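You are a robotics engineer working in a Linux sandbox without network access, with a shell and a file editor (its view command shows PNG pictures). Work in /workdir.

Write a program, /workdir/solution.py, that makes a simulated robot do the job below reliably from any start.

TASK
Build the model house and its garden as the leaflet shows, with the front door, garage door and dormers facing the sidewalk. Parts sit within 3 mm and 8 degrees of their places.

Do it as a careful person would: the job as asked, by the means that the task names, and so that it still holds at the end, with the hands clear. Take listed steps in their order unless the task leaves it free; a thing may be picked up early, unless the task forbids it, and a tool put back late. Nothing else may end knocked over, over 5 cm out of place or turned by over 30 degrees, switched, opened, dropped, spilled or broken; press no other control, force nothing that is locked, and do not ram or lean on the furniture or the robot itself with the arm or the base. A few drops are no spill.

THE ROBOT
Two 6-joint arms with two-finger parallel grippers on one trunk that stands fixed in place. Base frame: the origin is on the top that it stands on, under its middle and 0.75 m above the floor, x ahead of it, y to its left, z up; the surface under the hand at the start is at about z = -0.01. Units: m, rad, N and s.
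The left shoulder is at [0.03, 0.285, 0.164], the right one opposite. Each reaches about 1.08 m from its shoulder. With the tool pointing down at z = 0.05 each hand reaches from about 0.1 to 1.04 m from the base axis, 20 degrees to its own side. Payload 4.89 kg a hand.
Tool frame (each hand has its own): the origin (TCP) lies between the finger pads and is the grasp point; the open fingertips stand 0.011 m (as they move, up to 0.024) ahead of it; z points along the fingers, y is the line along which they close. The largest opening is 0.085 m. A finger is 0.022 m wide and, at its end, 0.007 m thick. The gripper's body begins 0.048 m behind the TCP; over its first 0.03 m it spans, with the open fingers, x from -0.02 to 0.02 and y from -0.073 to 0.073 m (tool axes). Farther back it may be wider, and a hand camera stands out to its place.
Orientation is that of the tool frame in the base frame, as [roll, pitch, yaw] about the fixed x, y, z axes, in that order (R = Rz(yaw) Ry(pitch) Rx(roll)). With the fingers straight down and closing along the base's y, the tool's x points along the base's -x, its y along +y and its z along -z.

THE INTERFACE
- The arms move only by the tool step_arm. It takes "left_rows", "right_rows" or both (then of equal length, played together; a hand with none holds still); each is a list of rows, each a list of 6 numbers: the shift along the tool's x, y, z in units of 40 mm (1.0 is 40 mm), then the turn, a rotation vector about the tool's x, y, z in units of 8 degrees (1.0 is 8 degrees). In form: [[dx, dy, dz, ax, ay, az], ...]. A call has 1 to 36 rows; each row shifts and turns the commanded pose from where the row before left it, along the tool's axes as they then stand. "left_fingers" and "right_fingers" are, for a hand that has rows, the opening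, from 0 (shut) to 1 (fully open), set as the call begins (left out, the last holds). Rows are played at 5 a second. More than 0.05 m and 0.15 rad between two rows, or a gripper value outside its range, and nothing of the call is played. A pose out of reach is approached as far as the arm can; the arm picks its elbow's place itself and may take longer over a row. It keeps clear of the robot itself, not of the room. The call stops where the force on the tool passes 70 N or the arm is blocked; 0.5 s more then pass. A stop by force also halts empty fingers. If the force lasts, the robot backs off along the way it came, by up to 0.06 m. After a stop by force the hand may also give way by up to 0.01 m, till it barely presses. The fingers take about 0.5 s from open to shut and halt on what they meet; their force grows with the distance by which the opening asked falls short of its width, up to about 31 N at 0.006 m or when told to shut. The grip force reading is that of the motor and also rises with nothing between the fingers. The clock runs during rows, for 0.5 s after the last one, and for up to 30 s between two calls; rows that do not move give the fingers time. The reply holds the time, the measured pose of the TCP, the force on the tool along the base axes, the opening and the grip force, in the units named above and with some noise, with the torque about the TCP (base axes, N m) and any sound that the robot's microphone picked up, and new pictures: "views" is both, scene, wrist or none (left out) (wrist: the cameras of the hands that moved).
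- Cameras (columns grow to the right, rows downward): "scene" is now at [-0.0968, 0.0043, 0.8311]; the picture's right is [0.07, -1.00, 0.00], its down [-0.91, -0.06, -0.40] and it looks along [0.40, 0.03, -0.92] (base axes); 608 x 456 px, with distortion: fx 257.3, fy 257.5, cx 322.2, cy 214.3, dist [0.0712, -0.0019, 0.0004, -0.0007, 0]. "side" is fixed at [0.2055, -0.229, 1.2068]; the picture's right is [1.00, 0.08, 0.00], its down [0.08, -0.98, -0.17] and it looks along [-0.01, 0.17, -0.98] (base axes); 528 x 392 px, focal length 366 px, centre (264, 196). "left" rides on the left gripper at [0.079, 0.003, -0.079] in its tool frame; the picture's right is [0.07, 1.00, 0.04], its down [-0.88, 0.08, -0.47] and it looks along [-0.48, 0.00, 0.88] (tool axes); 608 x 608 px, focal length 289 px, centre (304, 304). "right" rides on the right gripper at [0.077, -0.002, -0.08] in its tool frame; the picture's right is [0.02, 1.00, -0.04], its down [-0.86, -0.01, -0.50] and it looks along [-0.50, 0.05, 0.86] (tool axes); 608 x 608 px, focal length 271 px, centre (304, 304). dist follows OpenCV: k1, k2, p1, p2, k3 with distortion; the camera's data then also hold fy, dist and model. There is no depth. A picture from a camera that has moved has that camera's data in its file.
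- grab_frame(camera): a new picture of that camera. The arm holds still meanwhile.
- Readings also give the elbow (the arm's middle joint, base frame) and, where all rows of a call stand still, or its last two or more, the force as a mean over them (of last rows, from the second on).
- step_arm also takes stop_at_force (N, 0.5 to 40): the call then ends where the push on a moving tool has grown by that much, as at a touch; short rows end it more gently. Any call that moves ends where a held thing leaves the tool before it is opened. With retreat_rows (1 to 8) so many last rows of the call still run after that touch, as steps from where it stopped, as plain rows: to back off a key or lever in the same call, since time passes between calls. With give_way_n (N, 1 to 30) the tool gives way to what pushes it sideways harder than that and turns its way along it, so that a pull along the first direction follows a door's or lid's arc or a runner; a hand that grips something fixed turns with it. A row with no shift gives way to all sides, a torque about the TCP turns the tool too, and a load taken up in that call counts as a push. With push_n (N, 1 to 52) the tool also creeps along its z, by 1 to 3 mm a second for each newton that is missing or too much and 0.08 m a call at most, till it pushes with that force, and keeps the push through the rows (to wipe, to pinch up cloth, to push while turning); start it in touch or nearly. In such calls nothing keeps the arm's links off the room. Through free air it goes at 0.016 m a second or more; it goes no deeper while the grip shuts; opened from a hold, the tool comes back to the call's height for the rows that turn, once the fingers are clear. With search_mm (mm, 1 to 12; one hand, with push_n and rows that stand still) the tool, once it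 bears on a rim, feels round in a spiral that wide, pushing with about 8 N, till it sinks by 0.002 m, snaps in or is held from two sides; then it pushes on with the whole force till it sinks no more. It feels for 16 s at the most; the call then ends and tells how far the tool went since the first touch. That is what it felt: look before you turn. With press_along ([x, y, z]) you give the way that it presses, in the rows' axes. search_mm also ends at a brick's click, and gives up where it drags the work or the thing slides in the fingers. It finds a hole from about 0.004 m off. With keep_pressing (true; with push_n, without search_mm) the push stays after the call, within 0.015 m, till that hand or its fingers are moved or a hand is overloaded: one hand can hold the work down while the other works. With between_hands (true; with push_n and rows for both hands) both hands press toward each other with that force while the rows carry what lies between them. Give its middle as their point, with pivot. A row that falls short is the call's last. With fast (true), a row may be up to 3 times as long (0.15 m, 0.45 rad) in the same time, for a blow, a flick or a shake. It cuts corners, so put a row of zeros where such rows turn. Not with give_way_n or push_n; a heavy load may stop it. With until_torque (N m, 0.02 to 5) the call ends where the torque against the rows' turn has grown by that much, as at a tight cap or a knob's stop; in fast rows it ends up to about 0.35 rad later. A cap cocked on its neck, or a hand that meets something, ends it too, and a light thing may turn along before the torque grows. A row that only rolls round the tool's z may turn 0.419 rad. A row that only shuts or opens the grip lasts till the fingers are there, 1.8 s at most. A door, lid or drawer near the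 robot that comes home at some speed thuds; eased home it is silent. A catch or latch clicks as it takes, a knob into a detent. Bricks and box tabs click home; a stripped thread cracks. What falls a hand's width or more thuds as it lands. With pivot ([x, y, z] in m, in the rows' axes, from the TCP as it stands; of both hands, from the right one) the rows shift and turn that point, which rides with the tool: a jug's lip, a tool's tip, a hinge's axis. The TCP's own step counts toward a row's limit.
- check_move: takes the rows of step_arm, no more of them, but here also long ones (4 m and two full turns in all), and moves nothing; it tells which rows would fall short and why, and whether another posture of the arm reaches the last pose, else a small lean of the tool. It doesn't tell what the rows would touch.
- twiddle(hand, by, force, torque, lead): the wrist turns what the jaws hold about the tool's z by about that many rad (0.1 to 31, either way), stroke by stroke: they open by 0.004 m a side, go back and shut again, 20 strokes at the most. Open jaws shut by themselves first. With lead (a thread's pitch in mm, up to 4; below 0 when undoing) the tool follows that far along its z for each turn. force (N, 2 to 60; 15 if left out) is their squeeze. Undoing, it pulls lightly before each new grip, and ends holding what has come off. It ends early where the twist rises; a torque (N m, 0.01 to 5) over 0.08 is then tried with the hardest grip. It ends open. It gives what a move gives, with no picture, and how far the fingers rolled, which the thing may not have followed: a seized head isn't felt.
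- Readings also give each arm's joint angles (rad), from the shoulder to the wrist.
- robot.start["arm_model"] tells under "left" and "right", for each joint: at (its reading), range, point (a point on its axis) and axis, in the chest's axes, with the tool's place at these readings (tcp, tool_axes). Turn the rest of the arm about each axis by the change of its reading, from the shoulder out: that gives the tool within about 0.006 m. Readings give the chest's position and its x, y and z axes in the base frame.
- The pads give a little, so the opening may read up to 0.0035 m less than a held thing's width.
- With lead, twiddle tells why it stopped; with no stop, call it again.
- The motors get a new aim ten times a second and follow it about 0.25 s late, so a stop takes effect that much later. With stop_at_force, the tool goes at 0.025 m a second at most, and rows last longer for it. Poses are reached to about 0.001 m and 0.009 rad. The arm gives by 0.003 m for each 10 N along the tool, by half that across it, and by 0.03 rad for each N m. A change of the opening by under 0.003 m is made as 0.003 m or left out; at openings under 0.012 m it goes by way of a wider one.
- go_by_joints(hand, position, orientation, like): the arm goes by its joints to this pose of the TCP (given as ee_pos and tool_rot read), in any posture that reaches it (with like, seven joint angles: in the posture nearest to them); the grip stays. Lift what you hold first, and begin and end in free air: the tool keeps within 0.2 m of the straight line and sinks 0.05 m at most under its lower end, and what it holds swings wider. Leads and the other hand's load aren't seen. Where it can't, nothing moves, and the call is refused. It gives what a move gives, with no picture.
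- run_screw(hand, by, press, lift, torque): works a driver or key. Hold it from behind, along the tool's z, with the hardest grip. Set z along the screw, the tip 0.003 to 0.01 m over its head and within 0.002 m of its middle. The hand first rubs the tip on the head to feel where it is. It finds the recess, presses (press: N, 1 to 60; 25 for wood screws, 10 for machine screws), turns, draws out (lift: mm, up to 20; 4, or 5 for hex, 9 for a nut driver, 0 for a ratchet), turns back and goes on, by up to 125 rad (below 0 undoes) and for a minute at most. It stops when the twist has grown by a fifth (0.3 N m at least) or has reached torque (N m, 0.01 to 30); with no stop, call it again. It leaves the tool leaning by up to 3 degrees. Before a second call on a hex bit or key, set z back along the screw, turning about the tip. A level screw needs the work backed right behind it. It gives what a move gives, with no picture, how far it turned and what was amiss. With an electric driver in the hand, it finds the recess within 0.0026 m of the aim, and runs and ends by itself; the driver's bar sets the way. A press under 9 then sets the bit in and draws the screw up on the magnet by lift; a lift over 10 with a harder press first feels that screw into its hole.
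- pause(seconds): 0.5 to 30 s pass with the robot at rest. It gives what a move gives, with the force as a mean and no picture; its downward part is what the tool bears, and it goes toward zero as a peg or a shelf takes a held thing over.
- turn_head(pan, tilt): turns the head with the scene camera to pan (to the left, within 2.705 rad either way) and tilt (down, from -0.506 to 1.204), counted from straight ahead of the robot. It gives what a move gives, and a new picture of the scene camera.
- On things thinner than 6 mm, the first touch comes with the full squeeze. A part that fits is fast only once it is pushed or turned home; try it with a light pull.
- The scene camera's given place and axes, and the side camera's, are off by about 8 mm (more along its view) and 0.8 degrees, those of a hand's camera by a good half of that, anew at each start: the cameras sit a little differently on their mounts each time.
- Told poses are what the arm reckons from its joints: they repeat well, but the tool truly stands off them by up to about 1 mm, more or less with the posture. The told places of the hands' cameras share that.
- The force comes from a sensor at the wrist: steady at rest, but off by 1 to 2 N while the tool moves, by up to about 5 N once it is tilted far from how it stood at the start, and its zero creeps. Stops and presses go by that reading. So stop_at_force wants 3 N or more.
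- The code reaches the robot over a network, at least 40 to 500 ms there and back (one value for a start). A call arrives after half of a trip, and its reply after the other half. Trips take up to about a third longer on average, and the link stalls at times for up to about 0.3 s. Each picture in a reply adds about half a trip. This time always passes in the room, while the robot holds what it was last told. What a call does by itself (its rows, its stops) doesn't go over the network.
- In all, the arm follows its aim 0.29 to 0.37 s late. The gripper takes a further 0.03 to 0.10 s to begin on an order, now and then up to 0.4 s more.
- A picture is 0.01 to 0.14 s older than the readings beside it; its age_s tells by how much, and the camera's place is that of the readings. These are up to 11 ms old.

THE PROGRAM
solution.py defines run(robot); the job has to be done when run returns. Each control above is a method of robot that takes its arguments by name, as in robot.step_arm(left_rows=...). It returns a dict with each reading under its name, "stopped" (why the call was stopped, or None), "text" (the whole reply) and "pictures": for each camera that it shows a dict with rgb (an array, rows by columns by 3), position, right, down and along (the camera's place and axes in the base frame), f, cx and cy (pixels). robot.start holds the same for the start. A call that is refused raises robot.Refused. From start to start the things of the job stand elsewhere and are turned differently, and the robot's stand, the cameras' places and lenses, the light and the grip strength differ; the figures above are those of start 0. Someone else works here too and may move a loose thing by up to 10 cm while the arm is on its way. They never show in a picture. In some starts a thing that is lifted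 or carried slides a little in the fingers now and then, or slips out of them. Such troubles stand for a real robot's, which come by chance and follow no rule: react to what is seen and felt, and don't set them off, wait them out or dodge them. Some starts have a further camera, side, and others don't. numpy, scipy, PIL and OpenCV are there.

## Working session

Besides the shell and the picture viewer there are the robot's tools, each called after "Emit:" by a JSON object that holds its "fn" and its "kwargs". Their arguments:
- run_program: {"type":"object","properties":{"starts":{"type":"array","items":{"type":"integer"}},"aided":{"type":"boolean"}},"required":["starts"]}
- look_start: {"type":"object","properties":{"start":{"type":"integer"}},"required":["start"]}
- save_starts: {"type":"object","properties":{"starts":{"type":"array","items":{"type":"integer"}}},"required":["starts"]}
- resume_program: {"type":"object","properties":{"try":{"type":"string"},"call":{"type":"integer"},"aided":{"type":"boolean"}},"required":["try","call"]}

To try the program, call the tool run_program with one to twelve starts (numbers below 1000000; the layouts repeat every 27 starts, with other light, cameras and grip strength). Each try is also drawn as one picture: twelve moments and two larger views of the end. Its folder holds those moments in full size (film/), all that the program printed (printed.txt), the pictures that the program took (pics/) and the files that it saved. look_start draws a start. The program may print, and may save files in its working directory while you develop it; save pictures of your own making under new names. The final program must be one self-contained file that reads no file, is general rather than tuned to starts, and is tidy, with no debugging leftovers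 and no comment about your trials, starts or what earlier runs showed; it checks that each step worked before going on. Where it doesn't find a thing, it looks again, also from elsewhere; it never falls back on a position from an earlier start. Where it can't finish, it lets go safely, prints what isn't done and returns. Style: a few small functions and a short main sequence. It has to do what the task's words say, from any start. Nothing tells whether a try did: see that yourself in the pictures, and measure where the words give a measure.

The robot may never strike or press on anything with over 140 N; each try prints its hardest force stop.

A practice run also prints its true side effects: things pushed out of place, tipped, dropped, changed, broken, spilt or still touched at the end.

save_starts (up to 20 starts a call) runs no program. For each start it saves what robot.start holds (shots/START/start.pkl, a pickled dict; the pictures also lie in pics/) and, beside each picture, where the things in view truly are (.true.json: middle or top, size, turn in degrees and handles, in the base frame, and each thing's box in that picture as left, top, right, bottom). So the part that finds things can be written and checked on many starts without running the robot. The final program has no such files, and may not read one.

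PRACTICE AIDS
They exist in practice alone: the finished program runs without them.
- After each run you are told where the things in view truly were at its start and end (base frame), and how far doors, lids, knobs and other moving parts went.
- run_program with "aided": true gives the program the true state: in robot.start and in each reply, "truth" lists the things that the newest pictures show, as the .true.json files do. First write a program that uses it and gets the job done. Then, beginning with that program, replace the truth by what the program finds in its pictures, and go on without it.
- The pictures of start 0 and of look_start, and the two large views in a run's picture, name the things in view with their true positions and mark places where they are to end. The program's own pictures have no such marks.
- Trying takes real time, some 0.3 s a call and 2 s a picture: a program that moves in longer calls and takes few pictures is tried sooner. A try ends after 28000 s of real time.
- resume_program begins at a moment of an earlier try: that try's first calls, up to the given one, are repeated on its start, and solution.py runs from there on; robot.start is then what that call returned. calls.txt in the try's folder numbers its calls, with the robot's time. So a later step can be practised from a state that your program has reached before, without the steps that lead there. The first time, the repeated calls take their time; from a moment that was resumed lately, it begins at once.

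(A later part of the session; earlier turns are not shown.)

```bash
cd /workdir; cat src/d_vision.py src/e_finding.py
```

```text
# -------------------------------------------------------- measuring in pictures


@dataclass(eq=False)
class Thing:
    """A shape in the room; its pose holds the scale from the shape's mm to metres."""
    shape: Shape
    T: np.ndarray
    score: float = 0.0
    step: Step = None

    @property
    def middle(self):
        return apply(self.T, self.shape.middle)

    @property
    def top(self):
        return np.r_[self.middle[:2], apply(self.T, self.shape.corners)[:, 2].max()]


@dataclass(eq=False)
class View:
    """A hand camera's pose and lens, where the robot isn't in its way, its picture and the gain of each colour."""
    T: np.ndarray
    f: float = None
    centre: np.ndarray = None
    free: np.ndarray = None
    image: np.ndarray = None
    gain: np.ndarray = None

    @property
    def eye(self):
        return place_of(self.T)

    def pixels(self, points):
        q = (points - self.eye) @ self.T[:3, :3]
        return q[..., :2] / np.maximum(q[..., 2:], 1e-4) * self.f + self.centre

    def rays(self, pixels):
        q = (pixels - self.centre) / self.f
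        return unit(np.concatenate([q, np.ones_like(q[..., :1])], -1) @ self.T[:3, :3].T)

    def shows(self, points):
        return lookup(self.free, self.pixels(points))

    def colours(self, pixels):
        pixels = pixels.astype(np.float32)
        return cv2.remap(self.image, pixels, None, cv2.INTER_LINEAR, borderMode=cv2.BORDER_REPLICATE) * self.gain


def some(items, count):
    return items[np.unique(np.linspace(0, len(items) - 1, min(count, len(items))).astype(int))]


def lookup(image, pixels):
    """The nearest pixels' values; those of the border for places outside."""
    u = np.clip(pixels[..., 0] + 0.5, 0, image.shape[1] - 1).astype(int)
    v = np.clip(pixels[..., 1] + 0.5, 0, image.shape[0] - 1).astype(int)
    return image[v, u]


def hidden_by(things, view, points, grown=-0.15):
    hidden = np.zeros(len(points), bool)
    for thing in things:
        back = inv(thing.T)
        hidden |= thing.shape.hides(apply(back, view.eye), apply(back, points), grown)
    return hidden


def without(view, things):
    """The view with the things blanked out."""
    free = np.ones_like(view.free, np.uint8)
    for thing in things:
        for points in thing.shape.solids:
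            points = apply(thing.T, points)
            points = points[(points - view.eye) @ view.T[:3, 2] > 0.01]
            if len(points):
                cv2.fillConvexPoly(free, cv2.convexHull(view.pixels(points).astype(np.int32)), 0)
    return replace(view, free=view.free & (cv2.erode(free, None, iterations=3) > 0))


def expected_edges(shape, T, view, others=()):
    """The shape's edge points in sight: their numbers, places, pixels and normals in the picture."""
    k = shape.edges_from(apply(inv(T), view.eye))
    k = k[view.shows(apply(T, shape.edges[k]))]
    k = k[~hidden_by(others, view, apply(T, shape.edges[k]))]
    points = apply(T, shape.edges[k])
    pixels = view.pixels(points)
    along = unit(view.pixels(apply(T, shape.edges[k] + 0.1 * shape.along[k])) - pixels)
    return k, points, pixels, along[:, ::-1] * (-1, 1)


def without_edges(view, things):
    """The view with the things' edges blanked out, so that they aren't taken for those of something else."""
    free = view.free.astype(np.uint8)
    for thing in things:
        _, _, pixels, normals = expected_edges(thing.shape, thing.T, view, things)
        strokes = pixels[:, None] + normals[:, None, ::-1] * [(3, -3), (-3, 3)]
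        cv2.polylines(free, np.rint(strokes).astype(np.int32), False, 0, 3)
    return replace(view, free=free > 0)


def nearest_edges(view, pixels, normals, reach):
    """How far along each normal the picture has an edge, and how clear it is (0 to 1)."""
    if not len(pixels):
        return np.zeros((2, 0))
    steps = np.arange(-reach - 1.5, reach + 1.6, 0.5)
    line = pixels[:, None] + steps[:, None] * normals[:, None]
    along = (normals[:, ::-1] * (-1, 1))[:, None]
    profile = np.mean([view.colours(line + k * along) for k in (-1.5, 0, 1.5)], 0)
    slope = norm(profile[:, 3:] - profile[:, :-3], axis=2)
    before, middle, after = slope[:, :-2], slope[:, 1:-1], slope[:, 2:]
    offsets = steps[1:-4] + 0.75
    peaks = (middle >= before) & (middle > after)
    best = np.argmax(peaks * np.sqrt(middle) * np.exp(-0.8 * (offsets / reach) ** 2), 1)
    a, b, c, found = (v[np.arange(len(best)), best] for v in (before, middle, after, peaks))
    fine = np.clip(0.5 * (c - a) / np.maximum(2 * b - a - c, 1e-6), -0.5, 0.5)
    return offsets[best] + 0.5 * fine, found * b ** 2 / (b ** 2 + 9 ** 2)


def adjust(scene, spread, reaches):
    """Finds the numbers x for which the (shape, pose, view, others) of scene(x) match their pictures.

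    They start from zero, and spread tells how far each is likely to be off."""
    x = np.zeros(len(spread))
    for reach in reaches:
        found = []
        for shape, T, view, others in scene(x * spread):
            k, _, pixels, normals = expected_edges(shape, T, view, others)
            found.append((shape.edges[k], pixels, normals, *nearest_edges(view, pixels, normals, reach)))
        slopes = np.transpose([np.concatenate([
            dot(view.pixels(apply(T, at)) - pixels, normals) * 1e4
            for (_, T, view, _), (at, pixels, normals, *_) in zip(scene((x + 1e-4 * e) * spread), found)])
            for e in np.eye(len(x))])
        gaps, clear = (np.concatenate([f[i] for f in found]) for i in (3, 4))
        step = 0 * x
        for slack in (reach / 1.5, reach / 2, reach / 3, reach / 3):
            weighted = slopes.T * clear / (1 + ((gaps - slopes @ step) / slack) ** 2) ** 2
            step = np.linalg.solve(weighted @ slopes + np.eye(len(x)), weighted @ gaps - x)
        x += step
    return x * spread


def fitted(thing, views, spread, reaches=(4, 3, 2), others=(), axes=np.eye(3)):
    """The thing moved to match the views; spread is for its shift and turn in these axes, and its size."""
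    def moved(x):
        motion = nudge(np.r_[axes @ x[:3], axes @ x[3:6]], thing.middle)
        return motion @ thing.T @ pose(axes=np.eye(3) * (1 + sum(x[6:])))

    def sights(x):
        T = moved(x)
        return [(thing.shape, T, view, others) for view in views]

    found = Thing(thing.shape, moved(adjust(sights, np.array(spread), reaches)))
    return replace(found, score=likeness(found, views, others))


def light_and_tint(ratio):
    """The logarithm of a ratio of colours: its mean, and the square of what is left."""
    ratio = np.log(ratio, dtype=np.float32)
    light = ratio @ np.full(3, 1 / 3, np.float32)
    return light, dot(ratio, ratio) - 3 * light ** 2


def colour_match(seen, paint):
    """How well colours agree (0 to 1), allowing for light and shade, and more so for strong colours."""
    paint = np.asarray(paint, np.float32) + 0.1
    light, tint = light_and_tint((seen / TABLE_SHADE + 0.1) / paint)
    return 1 / (1 + ((light / 0.45) ** 2 + tint / (0.12 ** 2 + 0.3 * light_and_tint(paint)[1])) ** 2)


def colours_seen(thing, view, others=(), count=200):
    shape, eye = thing.shape, apply(inv(thing.T), view.eye)
    k = some(np.flatnonzero(dot(shape.outward, unit(eye - shape.skin)) > 0.25), count)
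    k = k[view.shows(apply(thing.T, shape.skin[k]))]
    k = k[~hidden_by([thing, *others], view, apply(thing.T, shape.skin[k]))]
    light = 0.65 + 0.35 * np.maximum(shape.outward[k] @ axes_of(thing.T)[2], 0)
    seen = lookup(view.image, view.pixels(apply(thing.T, shape.skin[k]))) * view.gain
    return colour_match(seen, shape.colours[k] * light[:, None])


def edges_seen(thing, view, others=()):
    gaps, clear = nearest_edges(view, *expected_edges(thing.shape, thing.T, view, others)[2:], 2)
    return clear / (1 + (gaps / (0.6 + 0.0004 * view.f / norm(view.eye - thing.middle))) ** 4)


def likeness(thing, views, others=()):
    """How well the thing shows (0 to 1); a single view is a close one in the hand's shadow, so colour is left out."""
    edges, colours = [np.concatenate([[0] * 4, *(seen(thing, view, others) for view in views)]).mean()
                      for seen in (edges_seen, colours_seen)]
    return edges * min(1, colours / 0.5) if len(views) > 1 else edges


def in_green(view):
    """The view with nothing but the lawn's colour in it."""
    red, green, blue = np.moveaxis(view.image * view.gain, -1, 0)
    lawn = np.clip((green - np.maximum(red, blue)) / (green + 15) * 6, 0, 1) * 100
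    return replace(view, image=np.dstack([cv2.GaussianBlur(lawn, (0, 0), 1)] * 3), gain=1)


# ------------------------------------------------------- finding things in views

BARS = heading(np.arange(6) * 30 * DEG).astype(np.float32)
ON_TABLE, ANYHOW = (0.004, 0.004, 0, 0, 0, 0.15), (0.004, 0.004, 0.004, 0.15, 0.15, 0.15)
SHIFTS, TURNS = [(6.5, 0), (-6.5, 0), (3, 1), (-3, -1), (0, 3), (0, -3)], [(0, 0, 90), (0, 0, 180)]
SURE, FOUND, HINT, STILL_THERE = 0.6, 0.5, 0.4, 0.36


def plan_view(view, origin, cell, size, sight):
    """The view laid flat on a level grid: colours, edges along the BARS and upright edges, and a weight."""
    x, y = np.meshgrid(*(np.float32(origin[i] - view.eye[i] + np.arange(2 * size[i]) * cell / 2) for i in (0, 1)),
                       indexing="ij")
    offsets = np.dstack([x, y, np.full_like(x, origin[2] - view.eye[2])])
    pixels = view.pixels(view.eye + offsets)
    flat = view.colours(pixels)
    dx, dy = (cv2.Sobel(flat, -1, *order, scale=0.25) for order in ((0, 1), (1, 0)))
    xx, xy, yy = dot(dx, dx), dot(dx, dy), dot(dy, dy)
    signs = [flat]
    for a, b in (*BARS[:, :2], np.moveaxis(unit(offsets[..., :2]), -1, 0)):
        across = np.maximum(2 * (b * b * xx - 2 * a * b * xy + a * a * yy) - xx - yy, 0)
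        signs.append(cv2.dilate(cv2.blur(across / (xx + yy + 20 ** 2), (3, 3)), None))
    weight = lookup(view.free, pixels[::2, ::2]) / (1 + (norm(offsets[::2, ::2], axis=2) / sight) ** 6)
    return np.dstack([sign[::2, ::2] for sign in (*signs, np.ones_like(x))]) * weight[..., None]


def telling_points(shape, rest):
    """Some of the edge and skin points that show in most views from above."""
    eyes = apply(inv(rest), [Z, *(Z + 0.5 * heading(np.arange(5) * 72 * DEG))])
    edges = np.sort(np.concatenate([shape.edges_from(eye) for eye in eyes]))
    shown = sum(~shape.hides(eye, shape.skin) & (shape.outward @ unit(eyes[0]) > 0.1) for eye in eyes)
    return some(edges, 71), some(np.flatnonzero(shown > 2), 31)


class Layers:
    """Views laid over one another on level planes above the table; what lies in a plane is sharp there."""

    def __init__(self, views, region, cell=0.0025, sight=0.35):
        self.origin, self.cell, self.maps = region.min(0), cell, {}
        self.size = (np.ptp(region, axis=0)[:2] / cell).astype(int) + 1
        outline = cv2.convexHull(((region - self.origin)[:, 1::-1] / cell).astype(np.int32))
        self.inside = cv2.fillConvexPoly(np.zeros(self.size, np.uint8), outline, 1)
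        self.layers = np.zeros((int(0.04 / cell), *self.size, 11), np.float32)
        for view in views:
            flat, eye = plan_view(view, self.origin, cell, self.size, sight), (view.eye - self.origin) / cell
            for level, layer in enumerate(self.layers):
                grow = eye[2] / (eye[2] - 2 * level)
                warp = np.c_[np.eye(2) * grow, eye[1::-1] * (1 - grow)]
                layer += cv2.warpAffine(flat, warp, self.size[::-1], flags=cv2.WARP_INVERSE_MAP)
        for layer in self.layers:
            layer /= layer[..., 10:] + np.float32([0.02] * 3 + [0.7] * 8)

    def sign_of(self, level, sign):
        """Where a level shows an edge of a given direction (its number) or a colour."""
        if (level, sign) not in self.maps:
            layer = self.layers[min(level, len(self.layers) - 1)]
            found = colour_match(layer[..., :3], sign) if isinstance(sign, tuple) else layer[..., 3 + sign]
            self.maps[level, sign] = np.pad(found, 60)
        return self.maps[level, sign]

    def share(self, points, signs):
        cells = np.rint(points / self.cell / (1, 1, 2)).astype(int)
        return sum(self.sign_of(level, sign)[60 + i:, 60 + j:][:self.size[0], :self.size[1]]
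                   for (i, j, level), sign in zip(cells, signs)) / len(cells)

    def agreement(self, shape, T, edges, skin):
        directions = abs(shape.along[edges] @ axes_of(T).T @ np.vstack([BARS, Z]).T).argmax(1)
        return (self.share(apply(T, shape.edges[edges]), directions)
                * self.share(apply(T, shape.skin[skin]), map(tuple, shape.colours[skin])))

    def guesses(self, shape, rest, count):
        """The likeliest places of a shape that rests on the table in a given way."""
        points = telling_points(shape, rest)
        ways = len(shape.turns) if abs(axes_of(rest)[2, 2]) > 0.99 else 1
        steps = int(min(12 + 0.005 * shape.radius / self.cell, 150) / ways) + 1
        poses = [pose(axes=turn(k * 360 * DEG / ways / steps * Z)) @ rest for k in range(steps)]
        best, which = np.zeros(self.size), np.zeros(self.size, int)
        for k, T in enumerate(poses):
            score = self.agreement(shape, T, *points) * self.inside
            which[score > best], best = k, np.maximum(best, score)
        peaks = np.argwhere((best == ndimage.maximum_filter(best, 9)) & (best > 0.5 * best.max()))
        self.maps.clear()
        return [Thing(shape, pose(self.origin + self.cell * np.array([i, j, 0])) @ poses[which[i, j]])
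                for i, j in sorted(peaks, key=lambda peak: -best[tuple(peak)])[:count]]


def best_views(views, point, count, others=()):
    views = [view for view in views if view.shows(point) and not hidden_by(others, view, point[None])[0]]
    return sorted(views, key=lambda view: norm(view.eye - point))[:count]


def checked(guess, views, others, hops=SHIFTS + TURNS, spread=ON_TABLE):
    """The guess fitted to the views, hopping on while a place or turn close by shows better."""
    def settled(thing, along=0, across=0, angle=0):
        x = thing.T[:3, 0] * (X + Y)
        hop = nudge(np.r_[along * x + across * np.cross(Z, x), angle * DEG * Z], thing.middle)
        return fitted(replace(thing, T=hop @ thing.T), views, spread, others=others)

    views = best_views(views, guess.top, 7, others) if len(views) > 1 else views
    best, last = settled(guess) if views else replace(guess, score=0), STILL_THERE
    while best.score > last + 0.004:
        last, best = best.score, max([best, *(settled(best, *hop) for hop in hops)], key=lambda thing: thing.score)
    return best


def located(guess, views, others, hops=SHIFTS + TURNS):
    """The guess fitted as resting on a level top, unless it shows much better as leaning on something."""
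    level = checked(guess, views, others, hops)
    if not level.score:
        return level
    rough = fitted(level, best_views(views, guess.top, 7, others) or views, ANYHOW, (10, 8, 6, 5), others)
    tilted = checked(rough, views, others, [], ANYHOW)
    return tilted if tilted.score > 1.15 * level.score else level


def overlap(a, b):
    core = apply(inv(b.T) @ a.T, 0.6 * some(a.shape.points, 300) + 0.4 * a.shape.middle)
    return any(((core @ normals.T - offsets).max(1) < 1).mean() > 0.03 for normals, offsets in b.shape.planes)


@cache
def rests(shape):
    """The poses in which a shape can rest on a level top and that can be told apart, the upright one first."""
    hull, middle, downs = ConvexHull(shape.corners).equations, shape.skin.mean(0), [-Z]
    for *down, offset in hull[hull[:, 2] < 0.9] if shape in (COLUMN, HEDGE) else hull:
        foot = middle - np.multiply(down, middle @ down + offset)
        if (hull @ np.r_[foot, 1]).max() < 1e-6 and (apply(shape.turns, downs) @ down).max() < 0.97:
            downs.append(down)
    poses = [pose(axes=Rotation.align_vectors(-Z, down)[0].as_matrix()) @ pose(-shape.middle) for down in downs]
    return [raised(T, -apply(T, shape.corners)[:, 2].min()) for T in poses]


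def on_level(shapes, scale, views, region, known, upright):
    """Fitted guesses at the shapes on a level region, beside the things that are known."""
    level, views = region[0, 2], [without_edges(view, known) for view in views]
    in_the_way = [thing for thing in known if thing.top[2] > level + 0.008 and thing.shape is not FOOT]
    layers = Layers([without(view, in_the_way) for view in views], region)
    guesses = [(checked if upright else located)(guess, views, known)
               for shape in dict.fromkeys(shapes) for rest in rests(shape)[:1 if upright else None]
               for guess in layers.guesses(shape, pose(axes=np.eye(3) * scale) @ rest, 6)]
    return [guess for guess in guesses if apply(guess.T, guess.shape.corners)[:, 2].min() > level - 0.004]


def near_seat(step, seat, views, known):
    """Fitted guesses at a part that sits in its seat, or askew on the rim."""
    views = [without_edges(view, known) for view in views]
    leans = [0 * X, *(0.25 * heading(np.arange(4) * 90 * DEG))]
    poses = [np.eye(4), *(pose(share * (step.depth + abs(step.wall)) * Z, turn(lean)) for share in (0.3, 0.65, 1) for lean in leans)]
    guesses = [located(Thing(step.shape, seat @ T), views, known, []) for T in poses]
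    return [guess for guess in guesses if guess.middle[2] > Thing(step.shape, seat).middle[2] - 0.002]


def sits(thing, seat):
    """Whether a part is down in a seat, and the right way round."""
    off = apply(thing.T @ thing.shape.turns, thing.shape.corners) - apply(seat, thing.shape.corners)
    return thing.score > STILL_THERE and (abs(off) < (0.0038, 0.0038, 0.0022)).all((1, 2)).any()


def find_leaflet(views, table):
    """Searches the strip behind the plate for the leaflet's dark pictures; its size is its own."""
    front = LEAFLET.outward[:, 1] < -0.5
    points, dark = LEAFLET.skin[front], LEAFLET.colours[front, 0] < 1

    def standing(x, y, angle, percent):
        return table @ pose((x, y, 0), turn(angle * DEG * Z) * percent / 100)

    def mismatch(numbers):
        pixels = [view.pixels(apply(standing(*numbers), points)) for view in views]
        shown = np.array([lookup(view.free, at) for view, at in zip(views, pixels)])
        shade = np.array([lookup(view.image, at) @ view.gain for view, at in zip(views, pixels)])
        return -np.corrcoef(np.log(shade[shown] + 30), ~(dark & shown)[shown])[0, 1] if (dark & shown).any() else 0

    first = min(product(range(-120, 121, 15), range(150, 231, 20), (-3, 3), (93, 103)), key=mismatch)
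    best = minimize(mismatch, first, method="Nelder-Mead",
                    options=dict(initial_simplex=first + np.eye(5, 4) * (10, 10, 3, 5), xatol=0.1))
    say("leaflet", best.x, best.fun)
    if best.fun > -0.55:
        raise Setback("the leaflet wasn't found")
    return fitted(Thing(LEAFLET, standing(*best.x)), views, (0.005, 0.005, 0, 0, 0, 0.03, 0.02), (6, 5, 4, 3, 2))
```

```bash
cd /workdir; cat src/f_robot.py src/g_scene.py
```

```text
# ----------------------------------------------------------------- the robot
# Its links and hands are pictured as balls: x, y, z and radius.

OPEN = 0.085
ROUGH_HAND = np.array([(0, 0, -0.11, 0.05), (0.085, 0, -0.092, 0.022), (-0.05, 0, -0.1, 0.025),
                       *product([0], (-0.05, 0.05), (-0.075, -0.04, -0.005), [0.025])])


def strung(a, b, radius, count):
    middles = np.linspace(a, b, count, axis=-2)
    return np.concatenate([middles, np.full_like(middles[..., :1], radius)], -1)


def stuffed(low, high, radius):
    """Balls that fill a box."""
    lines = [np.linspace(a + 0.8 * radius, b - 0.8 * radius, int((b - a) / (1.6 * radius) + 0.8))
             for a, b in zip(low, high)]
    return np.array(list(product(*lines, [radius])))


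def fingertips(width):
    """How far the fingertips stand ahead of the TCP."""
    return np.sqrt(0.0575 ** 2 - (width / 2 - 0.0057) ** 2) - 0.033


@cache
def hand_balls(width):
    y, z = 500 * width, 1000 * fingertips(width)
    finger = np.vstack([
        stuffed((-11, y, z - 3.2), (11, y + 7, z), 2), stuffed((-11, y + 1, z - 22), (11, y + 8, z - 3), 4.5),
        stuffed((-11, y + 1, z - 40), (11, y + 14, z - 21), 5),
        stuffed((-14, y + 1, z - 57), (14, y + 33, z - 41), 9),
        *[strung((x, y + 7.5, z - 46), (x, 13, -77), 9, 5) for x in (-12, 12)],
        strung((0, y + 24, z - 54), (0, 54 + y / 6, -65 - y / 2), 14, 3)])
    body = [*[strung((0, side, -92), (0, side, -150), 36, 3) for side in (-10, 10)],
            stuffed((-32, -18, -72), (32, 18, -51), 8),
            strung((85, 0, -92), (45, 0, -125), 20, 3), strung((-50, -10, -105), (-50, 10, -105), 20, 2)]
    return np.vstack([finger, finger * (1, -1, 1, 1), *body]) / 1000


def placed(T, balls):
    middles = apply(T, balls[:, :3])
    return np.concatenate([middles, np.broadcast_to(balls[:, 3:], middles[..., :1].shape)], -1)


def gap_between(a, b):
    """The least gap between two sets of balls, for each of many postures."""
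    p, q = a[..., :3], b[..., :3]
    squares = dot(p, p)[..., None] + dot(q, q)[..., None, :] - 2 * p @ np.swapaxes(q, -1, -2)
    return (np.sqrt(abs(squares)) - a[..., 3:] - b[..., None, :, 3]).min((-1, -2))


def behind(balls, eye, rays, slack):
    """Which of the rays from the eye pass one of the balls within the slack."""
    sight, radius = balls[:, :3] - eye, balls[:, 3] + slack
    apart = norm(sight, axis=1) > radius + 0.015
    return (rays @ sight[apart].T > np.sqrt((dot(sight, sight) - radius ** 2)[apart])).any(-1)


def camera_pose(picture):
    axes = np.c_[picture["right"], picture["down"], picture["along"]]
    return pose(picture["position"], Rotation.from_matrix(axes).as_matrix())


class Arm:
    """One arm: its last readings, what it can reach, and its moves and pictures."""

    def __init__(self, robot, name):
        self.robot, self.name, self.other, self.barred = robot, name, None, []
        self.frame, self.opening, self.held, self.hold = np.eye(4), robot.start[name + "_width"], None, None
        self.shoulder = np.add(robot.start["chest position"], robot.start["arm_model"][name]["point"][0])
        self.side = np.sign(self.shoulder[1])
        away = 140 * DEG * self.side
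        self.parked = pose(self.shoulder + 0.48 * heading(away) + 0.19 * Z, turn(away * Z) @ DOWN)
        self.read(robot.start)
        self.camera = robot.start["pictures"][name]
        self.mount = inv(self.T) @ camera_pose(self.camera)
        self.lens, self.slack, self.white = np.eye(4), 0.008, None

    def read(self, reply):
        name = self.name
        axes = Rotation.from_euler("xyz", reply[name + "_tool_rot"]).as_matrix()
        self.T, self.width = self.frame @ pose(reply[name + "_ee_pos"], axes), reply[name + "_width"]
        if self.held:
            self.held.T = self.T @ self.hold

    def wrist(self, place, z):
        """The wrist's middle, the direction of the elbow's axis and that of the wrist's second axis."""
        middle = place - 0.242 * z
        x, y, _ = np.moveaxis(middle - self.shoulder, -1, 0)
        across = heading(np.arctan2(y, x) + self.side * np.arcsin(np.minimum(0.134 / np.hypot(x, y), 1)) + 90 * DEG)
        return middle, across, unit(np.cross(z, across))

    def links(self, T):
        """The balls of base and upper arm, of the forearm and of the wrist, and how well T is in reach."""
        z, shoulder = T[..., :3, 2], self.shoulder + 0 * place_of(T)
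        middle, across, axis = self.wrist(place_of(T), z)
        end, inward, ahead = middle - 0.1 * axis, -self.side * across, np.cross(across, Z)
        out, up = dot(end - shoulder, ahead), (end - shoulder)[..., 2]
        span = np.hypot(out, up)
        lean = np.arctan2(out, up) - np.arccos(np.clip((0.425 ** 2 - 0.392 ** 2 + span ** 2) / (0.85 * span), -1, 1))
        elbow = shoulder + 0.425 * (np.sin(lean)[..., None] * ahead + np.cos(lean)[..., None] * Z)
        upper = [strung(shoulder - 0.14 * Z, shoulder + 0.02 * Z, 0.062, 5),
                 strung(shoulder + 0.04 * inward, shoulder + 0.158 * inward, 0.062, 4),
                 strung(shoulder + 0.138 * inward, elbow + 0.138 * inward, 0.053, 12)]
        fore = [strung(elbow + 0.027 * inward, elbow + 0.147 * inward, 0.06, 3),
                strung(elbow + 0.007 * inward, end - 0.127 * inward, 0.042, 10)]
        wrist = [strung(end - 0.147 * inward, end, 0.042, 5), strung(end, middle + 0.01 * axis, 0.042, 4),
                 strung(middle - 0.02 * z, middle + 0.1 * z, 0.042, 4)]
        leeway = np.min([0.809 - span, out - 0.046, dot(middle - shoulder, ahead) - 0.076,
                         (0.9 - abs(dot(z, across))) / 5, (3.02 - abs(self.bearings(T)[..., 6])) / 5,
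                         np.maximum(ahead[..., 0], self.side * ahead[..., 1] - 0.2) / 5], 0)
        return *(np.concatenate(group, -2) for group in (upper, fore, wrist)), leeway

    def balls(self, T):
        return np.concatenate([*self.links(T)[:3], placed(T, hand_balls(self.width))], -2)

    def leeway(self, poses):
        """How far each pose is from the end of the arm's reach, or from too close to itself or the other arm."""
        upper, fore, wrist, leeway = self.links(poses)
        hand, other = placed(poses, ROUGH_HAND), np.vstack(self.other.links(self.other.parked)[:2])
        for a, b, least in ((wrist, upper, 0.046), (hand, upper, 0.034), (hand, fore, 0.03),
                            (wrist, other, 0.035), (hand, other, 0.033), (fore, other, 0.035)):
            leeway = np.minimum(leeway, gap_between(a, b) - least)
        return leeway

    def bearings(self, T):
        """A pose as angle, distance and height from the shoulder, direction of the fingers, and roll."""
        x, y, height = np.moveaxis(place_of(T) - self.shoulder, -1, 0)
        angle, z = np.arctan2(y, x), T[..., :3, 2]
        axis = self.wrist(place_of(T), z)[2]
        return np.stack([angle, np.hypot(x, y), height, dot(z, heading(angle)), dot(z, heading(angle + 90 * DEG)),
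                         z[..., 2], np.arctan2(dot(axis, T[..., :3, 1]), -dot(axis, T[..., :3, 0]))], -1)

    def poses_at(self, bearings):
        angle, distance, height, out, aside, up, roll = bearings.T[..., None]
        ahead = heading(angle[:, 0])
        place = self.shoulder + distance * ahead + height * Z
        z = unit(out * ahead + aside * np.cross(Z, ahead) + up * Z)
        axis = self.wrist(place, z)[2]
        x = -axis * np.cos(roll) - np.cross(z, axis) * np.sin(roll)
        return pose(place, np.stack([x, np.cross(z, x), z], -1))

    def way(self, a, b, stride):
        """Poses at most a stride apart that lead from one pose to another, easing out and in."""
        a, b = self.bearings(np.array([a, b]))
        rough = self.poses_at(np.linspace(a, b, 21))
        hops = inv(rough[:-1]) @ rough[1:]
        count = int(20 * max(norm(place_of(hops), axis=1).max(), norm(turn_of(hops), axis=1).max() / 3) / stride) + 1
        shares = np.convolve(np.ones(count), (0.25, 0.5, 0.25)).cumsum() / count
        return self.poses_at(a + np.outer(shares, b - a))

    def move(self, *stops, stride=0.047, opening=None, wait=0, **guards):
        """Sets the fingers, moves through the stops and stands for some rows; tells what cut that short."""
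        poses = [self.T]
        if opening is not None and abs(min(opening, OPEN) - self.opening) > 1e-4:
            self.opening = float(np.clip(opening, 0.0005, OPEN))
            guards[self.name + "_fingers"] = self.opening / OPEN
            poses *= 4
        for stop in stops:
            poses += list(self.way(poses[-1], stop, stride))
        hops = [inv(a) @ b for a, b in pairwise(poses + poses[-1:] * wait)]
        rows = [np.r_[place_of(hop) / 0.04, turn_of(hop) / (8 * DEG)].round(9).tolist() for hop in hops]
        for first in range(0, len(rows), 36):
            reply = self.robot.step_arm(**{self.name + "_rows": rows[first:first + 36]}, **guards)
            self.read(reply)
            if self.held and (self.width < self.opening + 0.0006 or "left the tool" in str(reply["stopped"])):
                self.held = None
                raise Setback("a part slipped out of the fingers")
            if reply["stopped"]:
                return reply["stopped"]
        return None

    def set_fingers(self, opening):
        self.move(opening=opening, wait=2)

    def blank_view(self, T, balls):
        """A view without a picture, free wherever the balls don't cover it."""
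        view = View(T, self.camera["f"], np.array([self.camera["cx"], self.camera["cy"]]) - 0.5)
        rows, columns = self.camera["rgb"].shape[:2]
        rays = view.rays(np.dstack(np.meshgrid(np.arange(0.5, columns, 2), np.arange(0.5, rows, 2))))
        slack = np.where(balls[:, 3] > 0.04, 0.016, self.slack)
        covered = np.array([behind(balls, view.eye, row, slack) for row in rays]).repeat(2, 0).repeat(2, 1)
        return replace(view, free=ndimage.binary_erosion(~covered[:rows, :columns], iterations=2))

    def look(self):
        """A new view, tinted so that the table, which fills most of the first one, is grey."""
        picture = self.robot.grab_frame(camera=self.name)["pictures"][self.name]
        self.T = self.frame @ camera_pose(picture) @ inv(self.mount)
        image = cv2.GaussianBlur(np.asarray(picture["rgb"], np.uint8), (0, 0), 0.6)
        robot = np.vstack([self.balls(self.T), self.other.balls(self.other.T)])
        view = self.blank_view(self.T @ self.mount @ self.lens, robot)
        if self.white is None:
            self.white = np.percentile(image[view.free], 65, axis=0).astype(np.float32)
        return replace(view, image=image, gain=TABLE_SHADE / self.white)


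# ------------------------------------------------- getting about above the table

CLEAR, ROOMY, DARING = 0.015, 0.024, 0.012


class Scene:
    """The arms and all that is known to stand around them."""

    def __init__(self, robot):
        self.arms = left, right = Arm(robot, "left"), Arm(robot, "right")
        left.other, right.other = right, left
        self.table, self.scale, self.unknown = -0.005, 0.001, 0.29
        self.trunk = [Thing(shape, pose(place * (X + Y), np.eye(3) / 1000))
                      for shape, place in ((POST, 0), *product((FOOT, STAND), (left.shoulder, right.shoulder)))]
        self.fixed, self.built, self.loose, self.views, self.top = self.trunk, [], [], [], None
        self.vantages = iter(grid((0.28, 0.38, 0.33), (0, 0.2, -0.15)))

    def things(self, *but):
        return [thing for thing in self.fixed + self.built + self.loose if thing not in but]

    def missing(self):
        kit = Counter([RACK, *(step.shape for step in STEPS)])
        return list((kit - Counter(thing.shape for thing in self.things())).elements())

    def to_do(self):
        return [step for step in STEPS if all(part.step is not step for part in self.built)]

    def seat(self, step):
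        return self.built[0].T @ pose(step.seat)


class Obstacles:
    """Tells how much room an arm and its load have among the things; daring uses up some of the arm's margins."""

    def __init__(self, scene, *but, daring=0.0):
        self.floor, self.daring = scene.table + scene.unknown, daring
        self.points = KDTree(np.vstack([apply(thing.T, thing.shape.points) for thing in scene.things(*but)]),
                             balanced_tree=False)

    def gap(self, balls, enough=0.03):
        gaps = np.where(balls[..., 3] < 0.05, balls[..., 2] - balls[..., 3] - self.floor, enough).min(1)
        for radius in np.unique(balls[:1, :, 3]):
            middles = balls[:, balls[0, :, 3] == radius, :3]
            gaps = np.minimum(gaps, self.points.query(middles, distance_upper_bound=radius + enough)[0].min(1) - radius)
        return gaps

    def hand_gap(self, poses, width, load=(), enough=0.03):
        return self.gap(placed(poses, np.vstack([hand_balls(min(width, OPEN)), *load])), enough)

    def leeway(self, arm, poses):
        return np.minimum(arm.leeway(poses), self.gap(np.concatenate(arm.links(poses)[:3], 1)[:, 10:]) - 0.018)

    def allow(self, arm, poses, least, width, load=(), spare=0.0):
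        """Which of the poses the arm can take while hand and load keep the least gap."""
        fine = self.hand_gap(poses, width, load, abs(least) + 1e-4) > least
        for T in arm.barred:
            fine &= remoteness(poses, T) > 0.02
        if fine.any():
            fine[fine] = self.leeway(arm, poses[fine]) > spare - self.daring
        return fine


def remoteness(poses, T):
    """About how far the hand's parts have to go from one pose to others."""
    return norm((poses - T) * (0.1, 0.1, 0.1, 1), axis=(-2, -1))


def load_balls(shape, hold):
    return [np.pad(apply(hold, np.vstack([some(shape.corners, 40), some(shape.points, 120)])), ((0, 0), (0, 1)))]


def load_of(arm):
    return load_balls(arm.held.shape, arm.hold) if arm.held else []


def reach(arm, *stops, wait=2, **options):
    """Moves as told and makes sure that the hand got there; if not, that pose isn't tried again."""
    stopped = arm.move(*stops, wait=wait, **options)
    if stopped or norm(place_of(arm.T - stops[-1])) > 0.012:
        arm.barred.append(stops[-1])
        raise Setback(stopped or "the arm fell short")


def backed(T, distance):
    """The pose drawn back upward, square to the line along which the fingers close."""
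    return pose(np.multiply.outer(distance, unit(Z - T[2, 1] * T[:3, 1]))) @ T


def headroom(arm, T, obstacles, width, load=(), least=0.0):
    """How far the hand has to back off from a pose to be in free air; zero if it can't."""
    distances = np.arange(0.005, 0.17, 0.005)
    free = obstacles.allow(arm, backed(T, distances), CLEAR, width, load)
    way = backed(T, distances[:free.argmax() + 1])
    return distances[free.argmax()] * (free.any() and obstacles.allow(arm, way, least, width).all())


def rise(scene, arm, opening):
    """Draws the hand back till it is in free air, also with such an opening."""
    poses, obstacles = backed(arm.T, np.arange(0, 0.2, 0.005)), Obstacles(scene)
    gaps = [obstacles.hand_gap(poses, width, load_of(arm)) for width in np.linspace(arm.width, opening, 4).round(3)]
    if steps := np.minimum(np.min(gaps, 0), CLEAR).argmax():
        arm.move(poses[steps], stride=0.012)


def route(arm, goal, clear):
    """Stops with clear stretches between: none, or ones higher up, or else ones found by chance from both ends."""
    ends = arm.bearings(np.array([arm.T, goal]))
    for height, distance in product(np.arange(ends[:, 2].min(), 0.25, 0.02), (None, 0.4)):
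        stops = np.linspace(*ends, 4)
        stops[:, 2], stops[1:3, 1] = np.maximum(stops[:, 2], height), distance
        stops = [arm.T, *arm.poses_at(stops if distance else stops[::3]), goal]
        if all(clear(a, b, stride) for stride in (0.06, 0.008) for a, b in pairwise(stops)):
            return stops
    chance, trees = np.random.default_rng(len(arm.barred)), ([[arm.T]], [[goal]])
    for side in (0, 1) * 1000:
        aim = ends[0] + chance.random() * (ends[1] - ends[0]) + chance.normal(size=7) * (0.2, 0, 0, 0.2, 0.2, 0, 0.5)
        aim[1:3] = chance.uniform((0.25, -0.1), (0.8, 0.35))
        chain = min(trees[side], key=lambda chain: remoteness(arm.poses_at(aim[None])[0], chain[-1]))
        stop = arm.poses_at(np.linspace(arm.bearings(chain[-1]), aim, 20))[chance.choice((1, 3, 8, 19))]
        if clear(chain[-1], stop):
            trees[side].append([*chain, stop])
            first, last = (min(tree, key=lambda chain: remoteness(stop, chain[-1])) for tree in trees)
            if clear(first[-1], last[-1]):
                return first + last[::-1]
    arm.barred.append(goal)
    raise Setback("no free way was found")


def travel(scene, arm, goal, opening=None):
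    """Goes to the goal through free air, once the other arm is out of the way."""
    if norm(place_of(arm.other.T - arm.other.parked)) > 0.02 and goal is not arm.parked:
        travel(scene, arm.other, arm.other.parked)
    obstacles, load, width = Obstacles(scene), load_of(arm), opening or arm.width
    rise(scene, arm, width)

    def room(poses):
        return np.array([obstacles.hand_gap(poses, width, load) - ROOMY, obstacles.leeway(arm, poses)])

    def clear(a, b, stride=0.008):
        way = arm.way(a, b, stride)
        needed = np.min([has + 0.12 * remoteness(way, end) - 0.003 for end, has in ends], 0)
        return (stride > 0.05 or clear(a, b, 0.06)) and (room(way) > np.minimum(needed, 0)).all()

    ends = [(end, room(end[None])) for end in (arm.T, goal)]
    stops = route(arm, goal, clear)
    for k in range(len(stops) - 2, 0, -1):
        if clear(stops[k - 1], stops[k + 1]):
            del stops[k]
    reach(arm, *stops[1:], opening=opening)


# ------------------------------------------------------------- looking around


def aimed(arm, target, roll, tilt, distance):
    """The tool's pose for a picture of the target; roll and tilt, in degrees, say from which side."""
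    x, y, _ = target - arm.shoulder
    axes = turn((np.arctan2(y, x) + arm.side * roll * DEG) * Z) @ turn(-tilt * DEG * Y) @ DOWN
    return pose(target - axes @ (place_of(arm.mount) + distance * turn(-12 * DEG * Y) @ Z), axes)


def in_sight(scene, view, spots, sight):
    seen = view.shows(spots) & (norm(spots - view.eye, axis=1) < sight)
    seen[seen] = ~hidden_by(scene.fixed + scene.built, view, spots[seen])
    return seen


def lookouts(scene, arm, spots, distance):
    """Free poses of the arm, each with its camera's place and the spots that it would show."""
    poses = np.array([aimed(arm, spot, roll, tilt, distance) for spot in some(spots, 12 + len(spots) // 16)
                      for roll in range(-135, 181, 45) for tilt in (-10, 20, 40)])
    blank = arm.blank_view(arm.mount @ arm.lens, hand_balls(OPEN))
    for T in poses[Obstacles(scene).allow(arm, poses, 1.5 * CLEAR, OPEN, spare=0.01)]:
        view = replace(blank, T=T @ blank.T)
        covered = behind(np.vstack(arm.links(T)[:2]), view.eye, unit(spots - view.eye), 0.025)
        yield arm, T, view.eye, in_sight(scene, view, spots, 1.35 * distance) & ~covered


def look_at(scene, spots, distance, times, views=()):
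    """Takes pictures till each spot has been seen so many times, from different sides."""
    options = [option for arm in scene.arms for option in lookouts(scene, arm, spots, distance)]
    views, wanted = list(views), np.full(len(spots), float(times))
    for count in range(60 if options else 0):
        if count == len(views):
            worth = np.array([seen @ np.maximum(wanted, 0) for *_, seen in options])
            if worth.max() <= 0.008 * len(spots):
                break
            cost = [0.3 + norm(place_of(T - arm.T)) + 0.15 * norm(axes_of(T) - axes_of(arm.T)) for arm, T, *_ in options]
            arm, T, *_ = options.pop(np.argmax(worth / np.square(cost) * (worth > 0.008 * len(spots))))
            travel(scene, arm, T, OPEN)
            views.append(arm.look())
        wanted -= in_sight(scene, views[count], spots, 1.35 * distance)
        options = [option for option in options if norm(option[2] - views[count].eye) > 0.3 * distance]
        if not options:
            break
    return views


def grid(xs, ys, z=0.0):
    return np.array(list(product(xs, ys, [z])))


def find_plate(scene, arm):
    """A first idea of where the base plate lies, from high above the table."""
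    for spot in scene.vantages:
        travel(scene, arm, aimed(arm, spot, 50, 5, 0.42), OPEN)
        view = arm.look()
        layers = Layers([view], grid((0, 0.7), (-0.5, 0.5), scene.table), 0.006, sight=0.6)
        for plate in layers.guesses(PLATE, pose(PLATE_HEIGHT * scene.scale * Z, np.eye(3) * scene.scale), 1):
            say("plate guess", colours_seen(plate, view).mean())
            if colours_seen(plate, view).mean() > 0.4:
                return plate
    raise Setback("the base plate wasn't found")


def circle_plate(scene, arm, plate):
    """Views of the plate from all sides."""
    poses = np.array([aimed(arm, apply(plate.T, x * X), *side) for x, *side in (
        (0, 160, 0, 0.26), (70, 90, 20, 0.25), (0, 45, 25, 0.33), (-90, 20, -5, 0.24), (90, 0, -5, 0.24),
        (-50, -60, 20, 0.25), (0, -120, 15, 0.28))])
    for T in poses[Obstacles(scene).allow(arm, poses, CLEAR, OPEN, spare=0.005)]:
        travel(scene, arm, T, OPEN)
        yield arm.look()


def calibrate(arm, plate, views):
    """Measures the plate, the kit's size and how the arm's camera sits; gives the views set right."""
    spread = np.array([0.01, 0.01, 0.01, 0, 0, 0.05, 0.05, *[0.005] * 3, *[0.01] * 3, 0.001, 0.001])
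    views = [replace(view, T=view.T @ inv(arm.lens)) for view in views]
    for shape, pictures, reaches in ((LAWN, [in_green(view) for view in views], (24, 20, 16, 12, 8, 6, 4, 3)),
                                     (PLATE, views, (3, 2, 1.5))):
        def moved(x):
            return nudge(x[:6], plate.middle) @ plate.T @ pose(axes=np.eye(3) * (1 + x[6]))

        def sights(x):
            T = nudge(np.r_[0 * Z, x[13:], 0], plate.middle) @ moved(x)
            return [(shape, T, replace(view, T=view.T @ arm.lens @ nudge(x[7:13])), ()) for view in pictures]

        found = adjust(sights, spread, reaches)
        plate.T, arm.lens, arm.slack = moved(found), arm.lens @ nudge(found[7:13]), 0
    views = [replace(view, T=view.T @ arm.lens) for view in views]
    say("plate", arm.name, len(views), likeness(plate, views), norm(plate.T[:3, 0]) * 1e5)
    if likeness(plate, views) < FOUND:
        raise Setback("the base plate couldn't be measured")
    return views


def furnish(scene, plate):
    """Takes the kit's size, the table's height and the rough places of leaflet and wall from the plate."""
    table = pose(apply(plate.T, -PLATE_HEIGHT * Z), axes_of(plate.T) / 1000)
    scene.built, scene.scale, scene.table, scene.unknown = [plate], norm(plate.T[:3, 0]), table[2, 3], 0.1
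    scene.fixed = [*scene.trunk, Thing(ROOM, table), Thing(LEAFLET, table @ pose(150 * Y, np.diag((1.5, 1.25, 1.2))))]
    scene.top = apply(table, grid(range(-560, 561, 40), range(-320, 401, 40), 22))


def take_in_room(scene):
    """Measures the plate with each hand's camera, and makes the two arms agree on its place."""
    left, right = scene.arms
    scene.fixed, scene.built, scene.unknown = scene.trunk, [], 0.29
    for arm in scene.arms:
        bearings = arm.bearings(arm.T)
        bearings[1:3] = 0.44, 0.19
        reach(arm, raised(arm.T, 0.03), *arm.poses_at(bearings[None]), wait=0)
    furnish(scene, plate := find_plate(scene, left))
    views, place = calibrate(left, plate, circle_plate(scene, left, plate)), plate.middle
    furnish(scene, plate)
    scene.views = calibrate(right, plate, circle_plate(scene, right, plate))
    furnish(scene, plate)
    scene.views += [replace(view, T=pose(plate.middle - place) @ view.T) for view in views]
    left.frame = pose(plate.middle - place) @ left.frame
    say("arms differ", (plate.middle - place) * 1e3)
    scene.fixed[-1] = find_leaflet(scene.views, scene.fixed[-2].T)


def check_again(scene, views):
    """Strikes off what the views don't show in its place; a built part vouches for those under it."""
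    for thing in scene.loose + sorted(scene.built[1:], key=lambda part: -part.step.seat[2]):
        others = scene.things(thing)
        close = [view for view in best_views(views, thing.top, 7, others) if norm(view.eye - thing.top) < 0.38]
        bears = thing.step and any(part.step.bearer is thing.shape for part in scene.built[1:])
        if not thing.score or (len(close) > 2 and not bears and not sits(tell(thing, located(thing, close, others, [])), thing.T)):
            (scene.built if thing.step else scene.loose).remove(thing)
            say("STRUCK", nm(thing))


def adopt(scene, guesses, bearer=None):
    """Takes the best guesses for the missing parts, the doubtful ones only after a closer look."""
    refuted = []
    for thing in sorted(guesses, key=lambda thing: -thing.score):
        others = [other for other in scene.things() if other.shape not in (bearer, FOOT)]
        others += [other for other in refuted if other.shape is thing.shape]
        if thing.score < HINT or thing.shape not in scene.missing() or any(overlap(thing, other) for other in others):
            continue
        if thing.score < SURE:
            refuted.append(thing)
            views = look_at(scene, thing.top[None], 0.19 + 0.4 * scene.unknown, 5)
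            views = [without_edges(view, scene.things()) for view in views or look_at(scene, thing.top[None], 0.28, 5)]
            thing = tell(thing, located(thing, views, scene.things()), "closer")
        if steps := [step for step in scene.to_do() if step.shape is thing.shape and sits(thing, scene.seat(step))]:
            thing = replace(thing, T=scene.seat(steps[0]), step=steps[0])
        if thing.score > FOUND:
            (scene.built if thing.step else scene.loose).append(thing)
            say("seated" if thing.step else "found", nm(thing), thing.score, thing.middle * 1e3, axes_of(thing.T)[2])


def take_stock(scene, spots, distance, views=()):
    """Looks over a stretch of the table and brings the lists of things up to date; gives the views."""
    views = look_at(scene, spots, distance, 3, views)
    check_again(scene, views)
    for height, upright in ((0, True), (0, True), (0, False), (PLATE_HEIGHT, False)):
        if scene.missing():
            region = spots * (X + Y) + (scene.table + height * scene.scale) * Z
            adopt(scene, on_level(scene.missing(), scene.scale, views, region, scene.things(), upright))
    for step in scene.to_do():
        if step.shape in scene.missing():
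            adopt(scene, near_seat(step, scene.seat(step), views, scene.things()), step.bearer)
    return views


def look_for_parts(scene, places):
    """Looks around the places, then ever farther afield while a part is missing."""
    apart, views = KDTree(np.array(places)[:, :2]).query(scene.top[:, :2])[0], []
    for radius in (0.14, 0.3, 2):
        views = take_stock(scene, scene.top[apart < apart.min() + radius], 0.24, views)
        if set(scene.missing()) <= {RACK}:
            break
```

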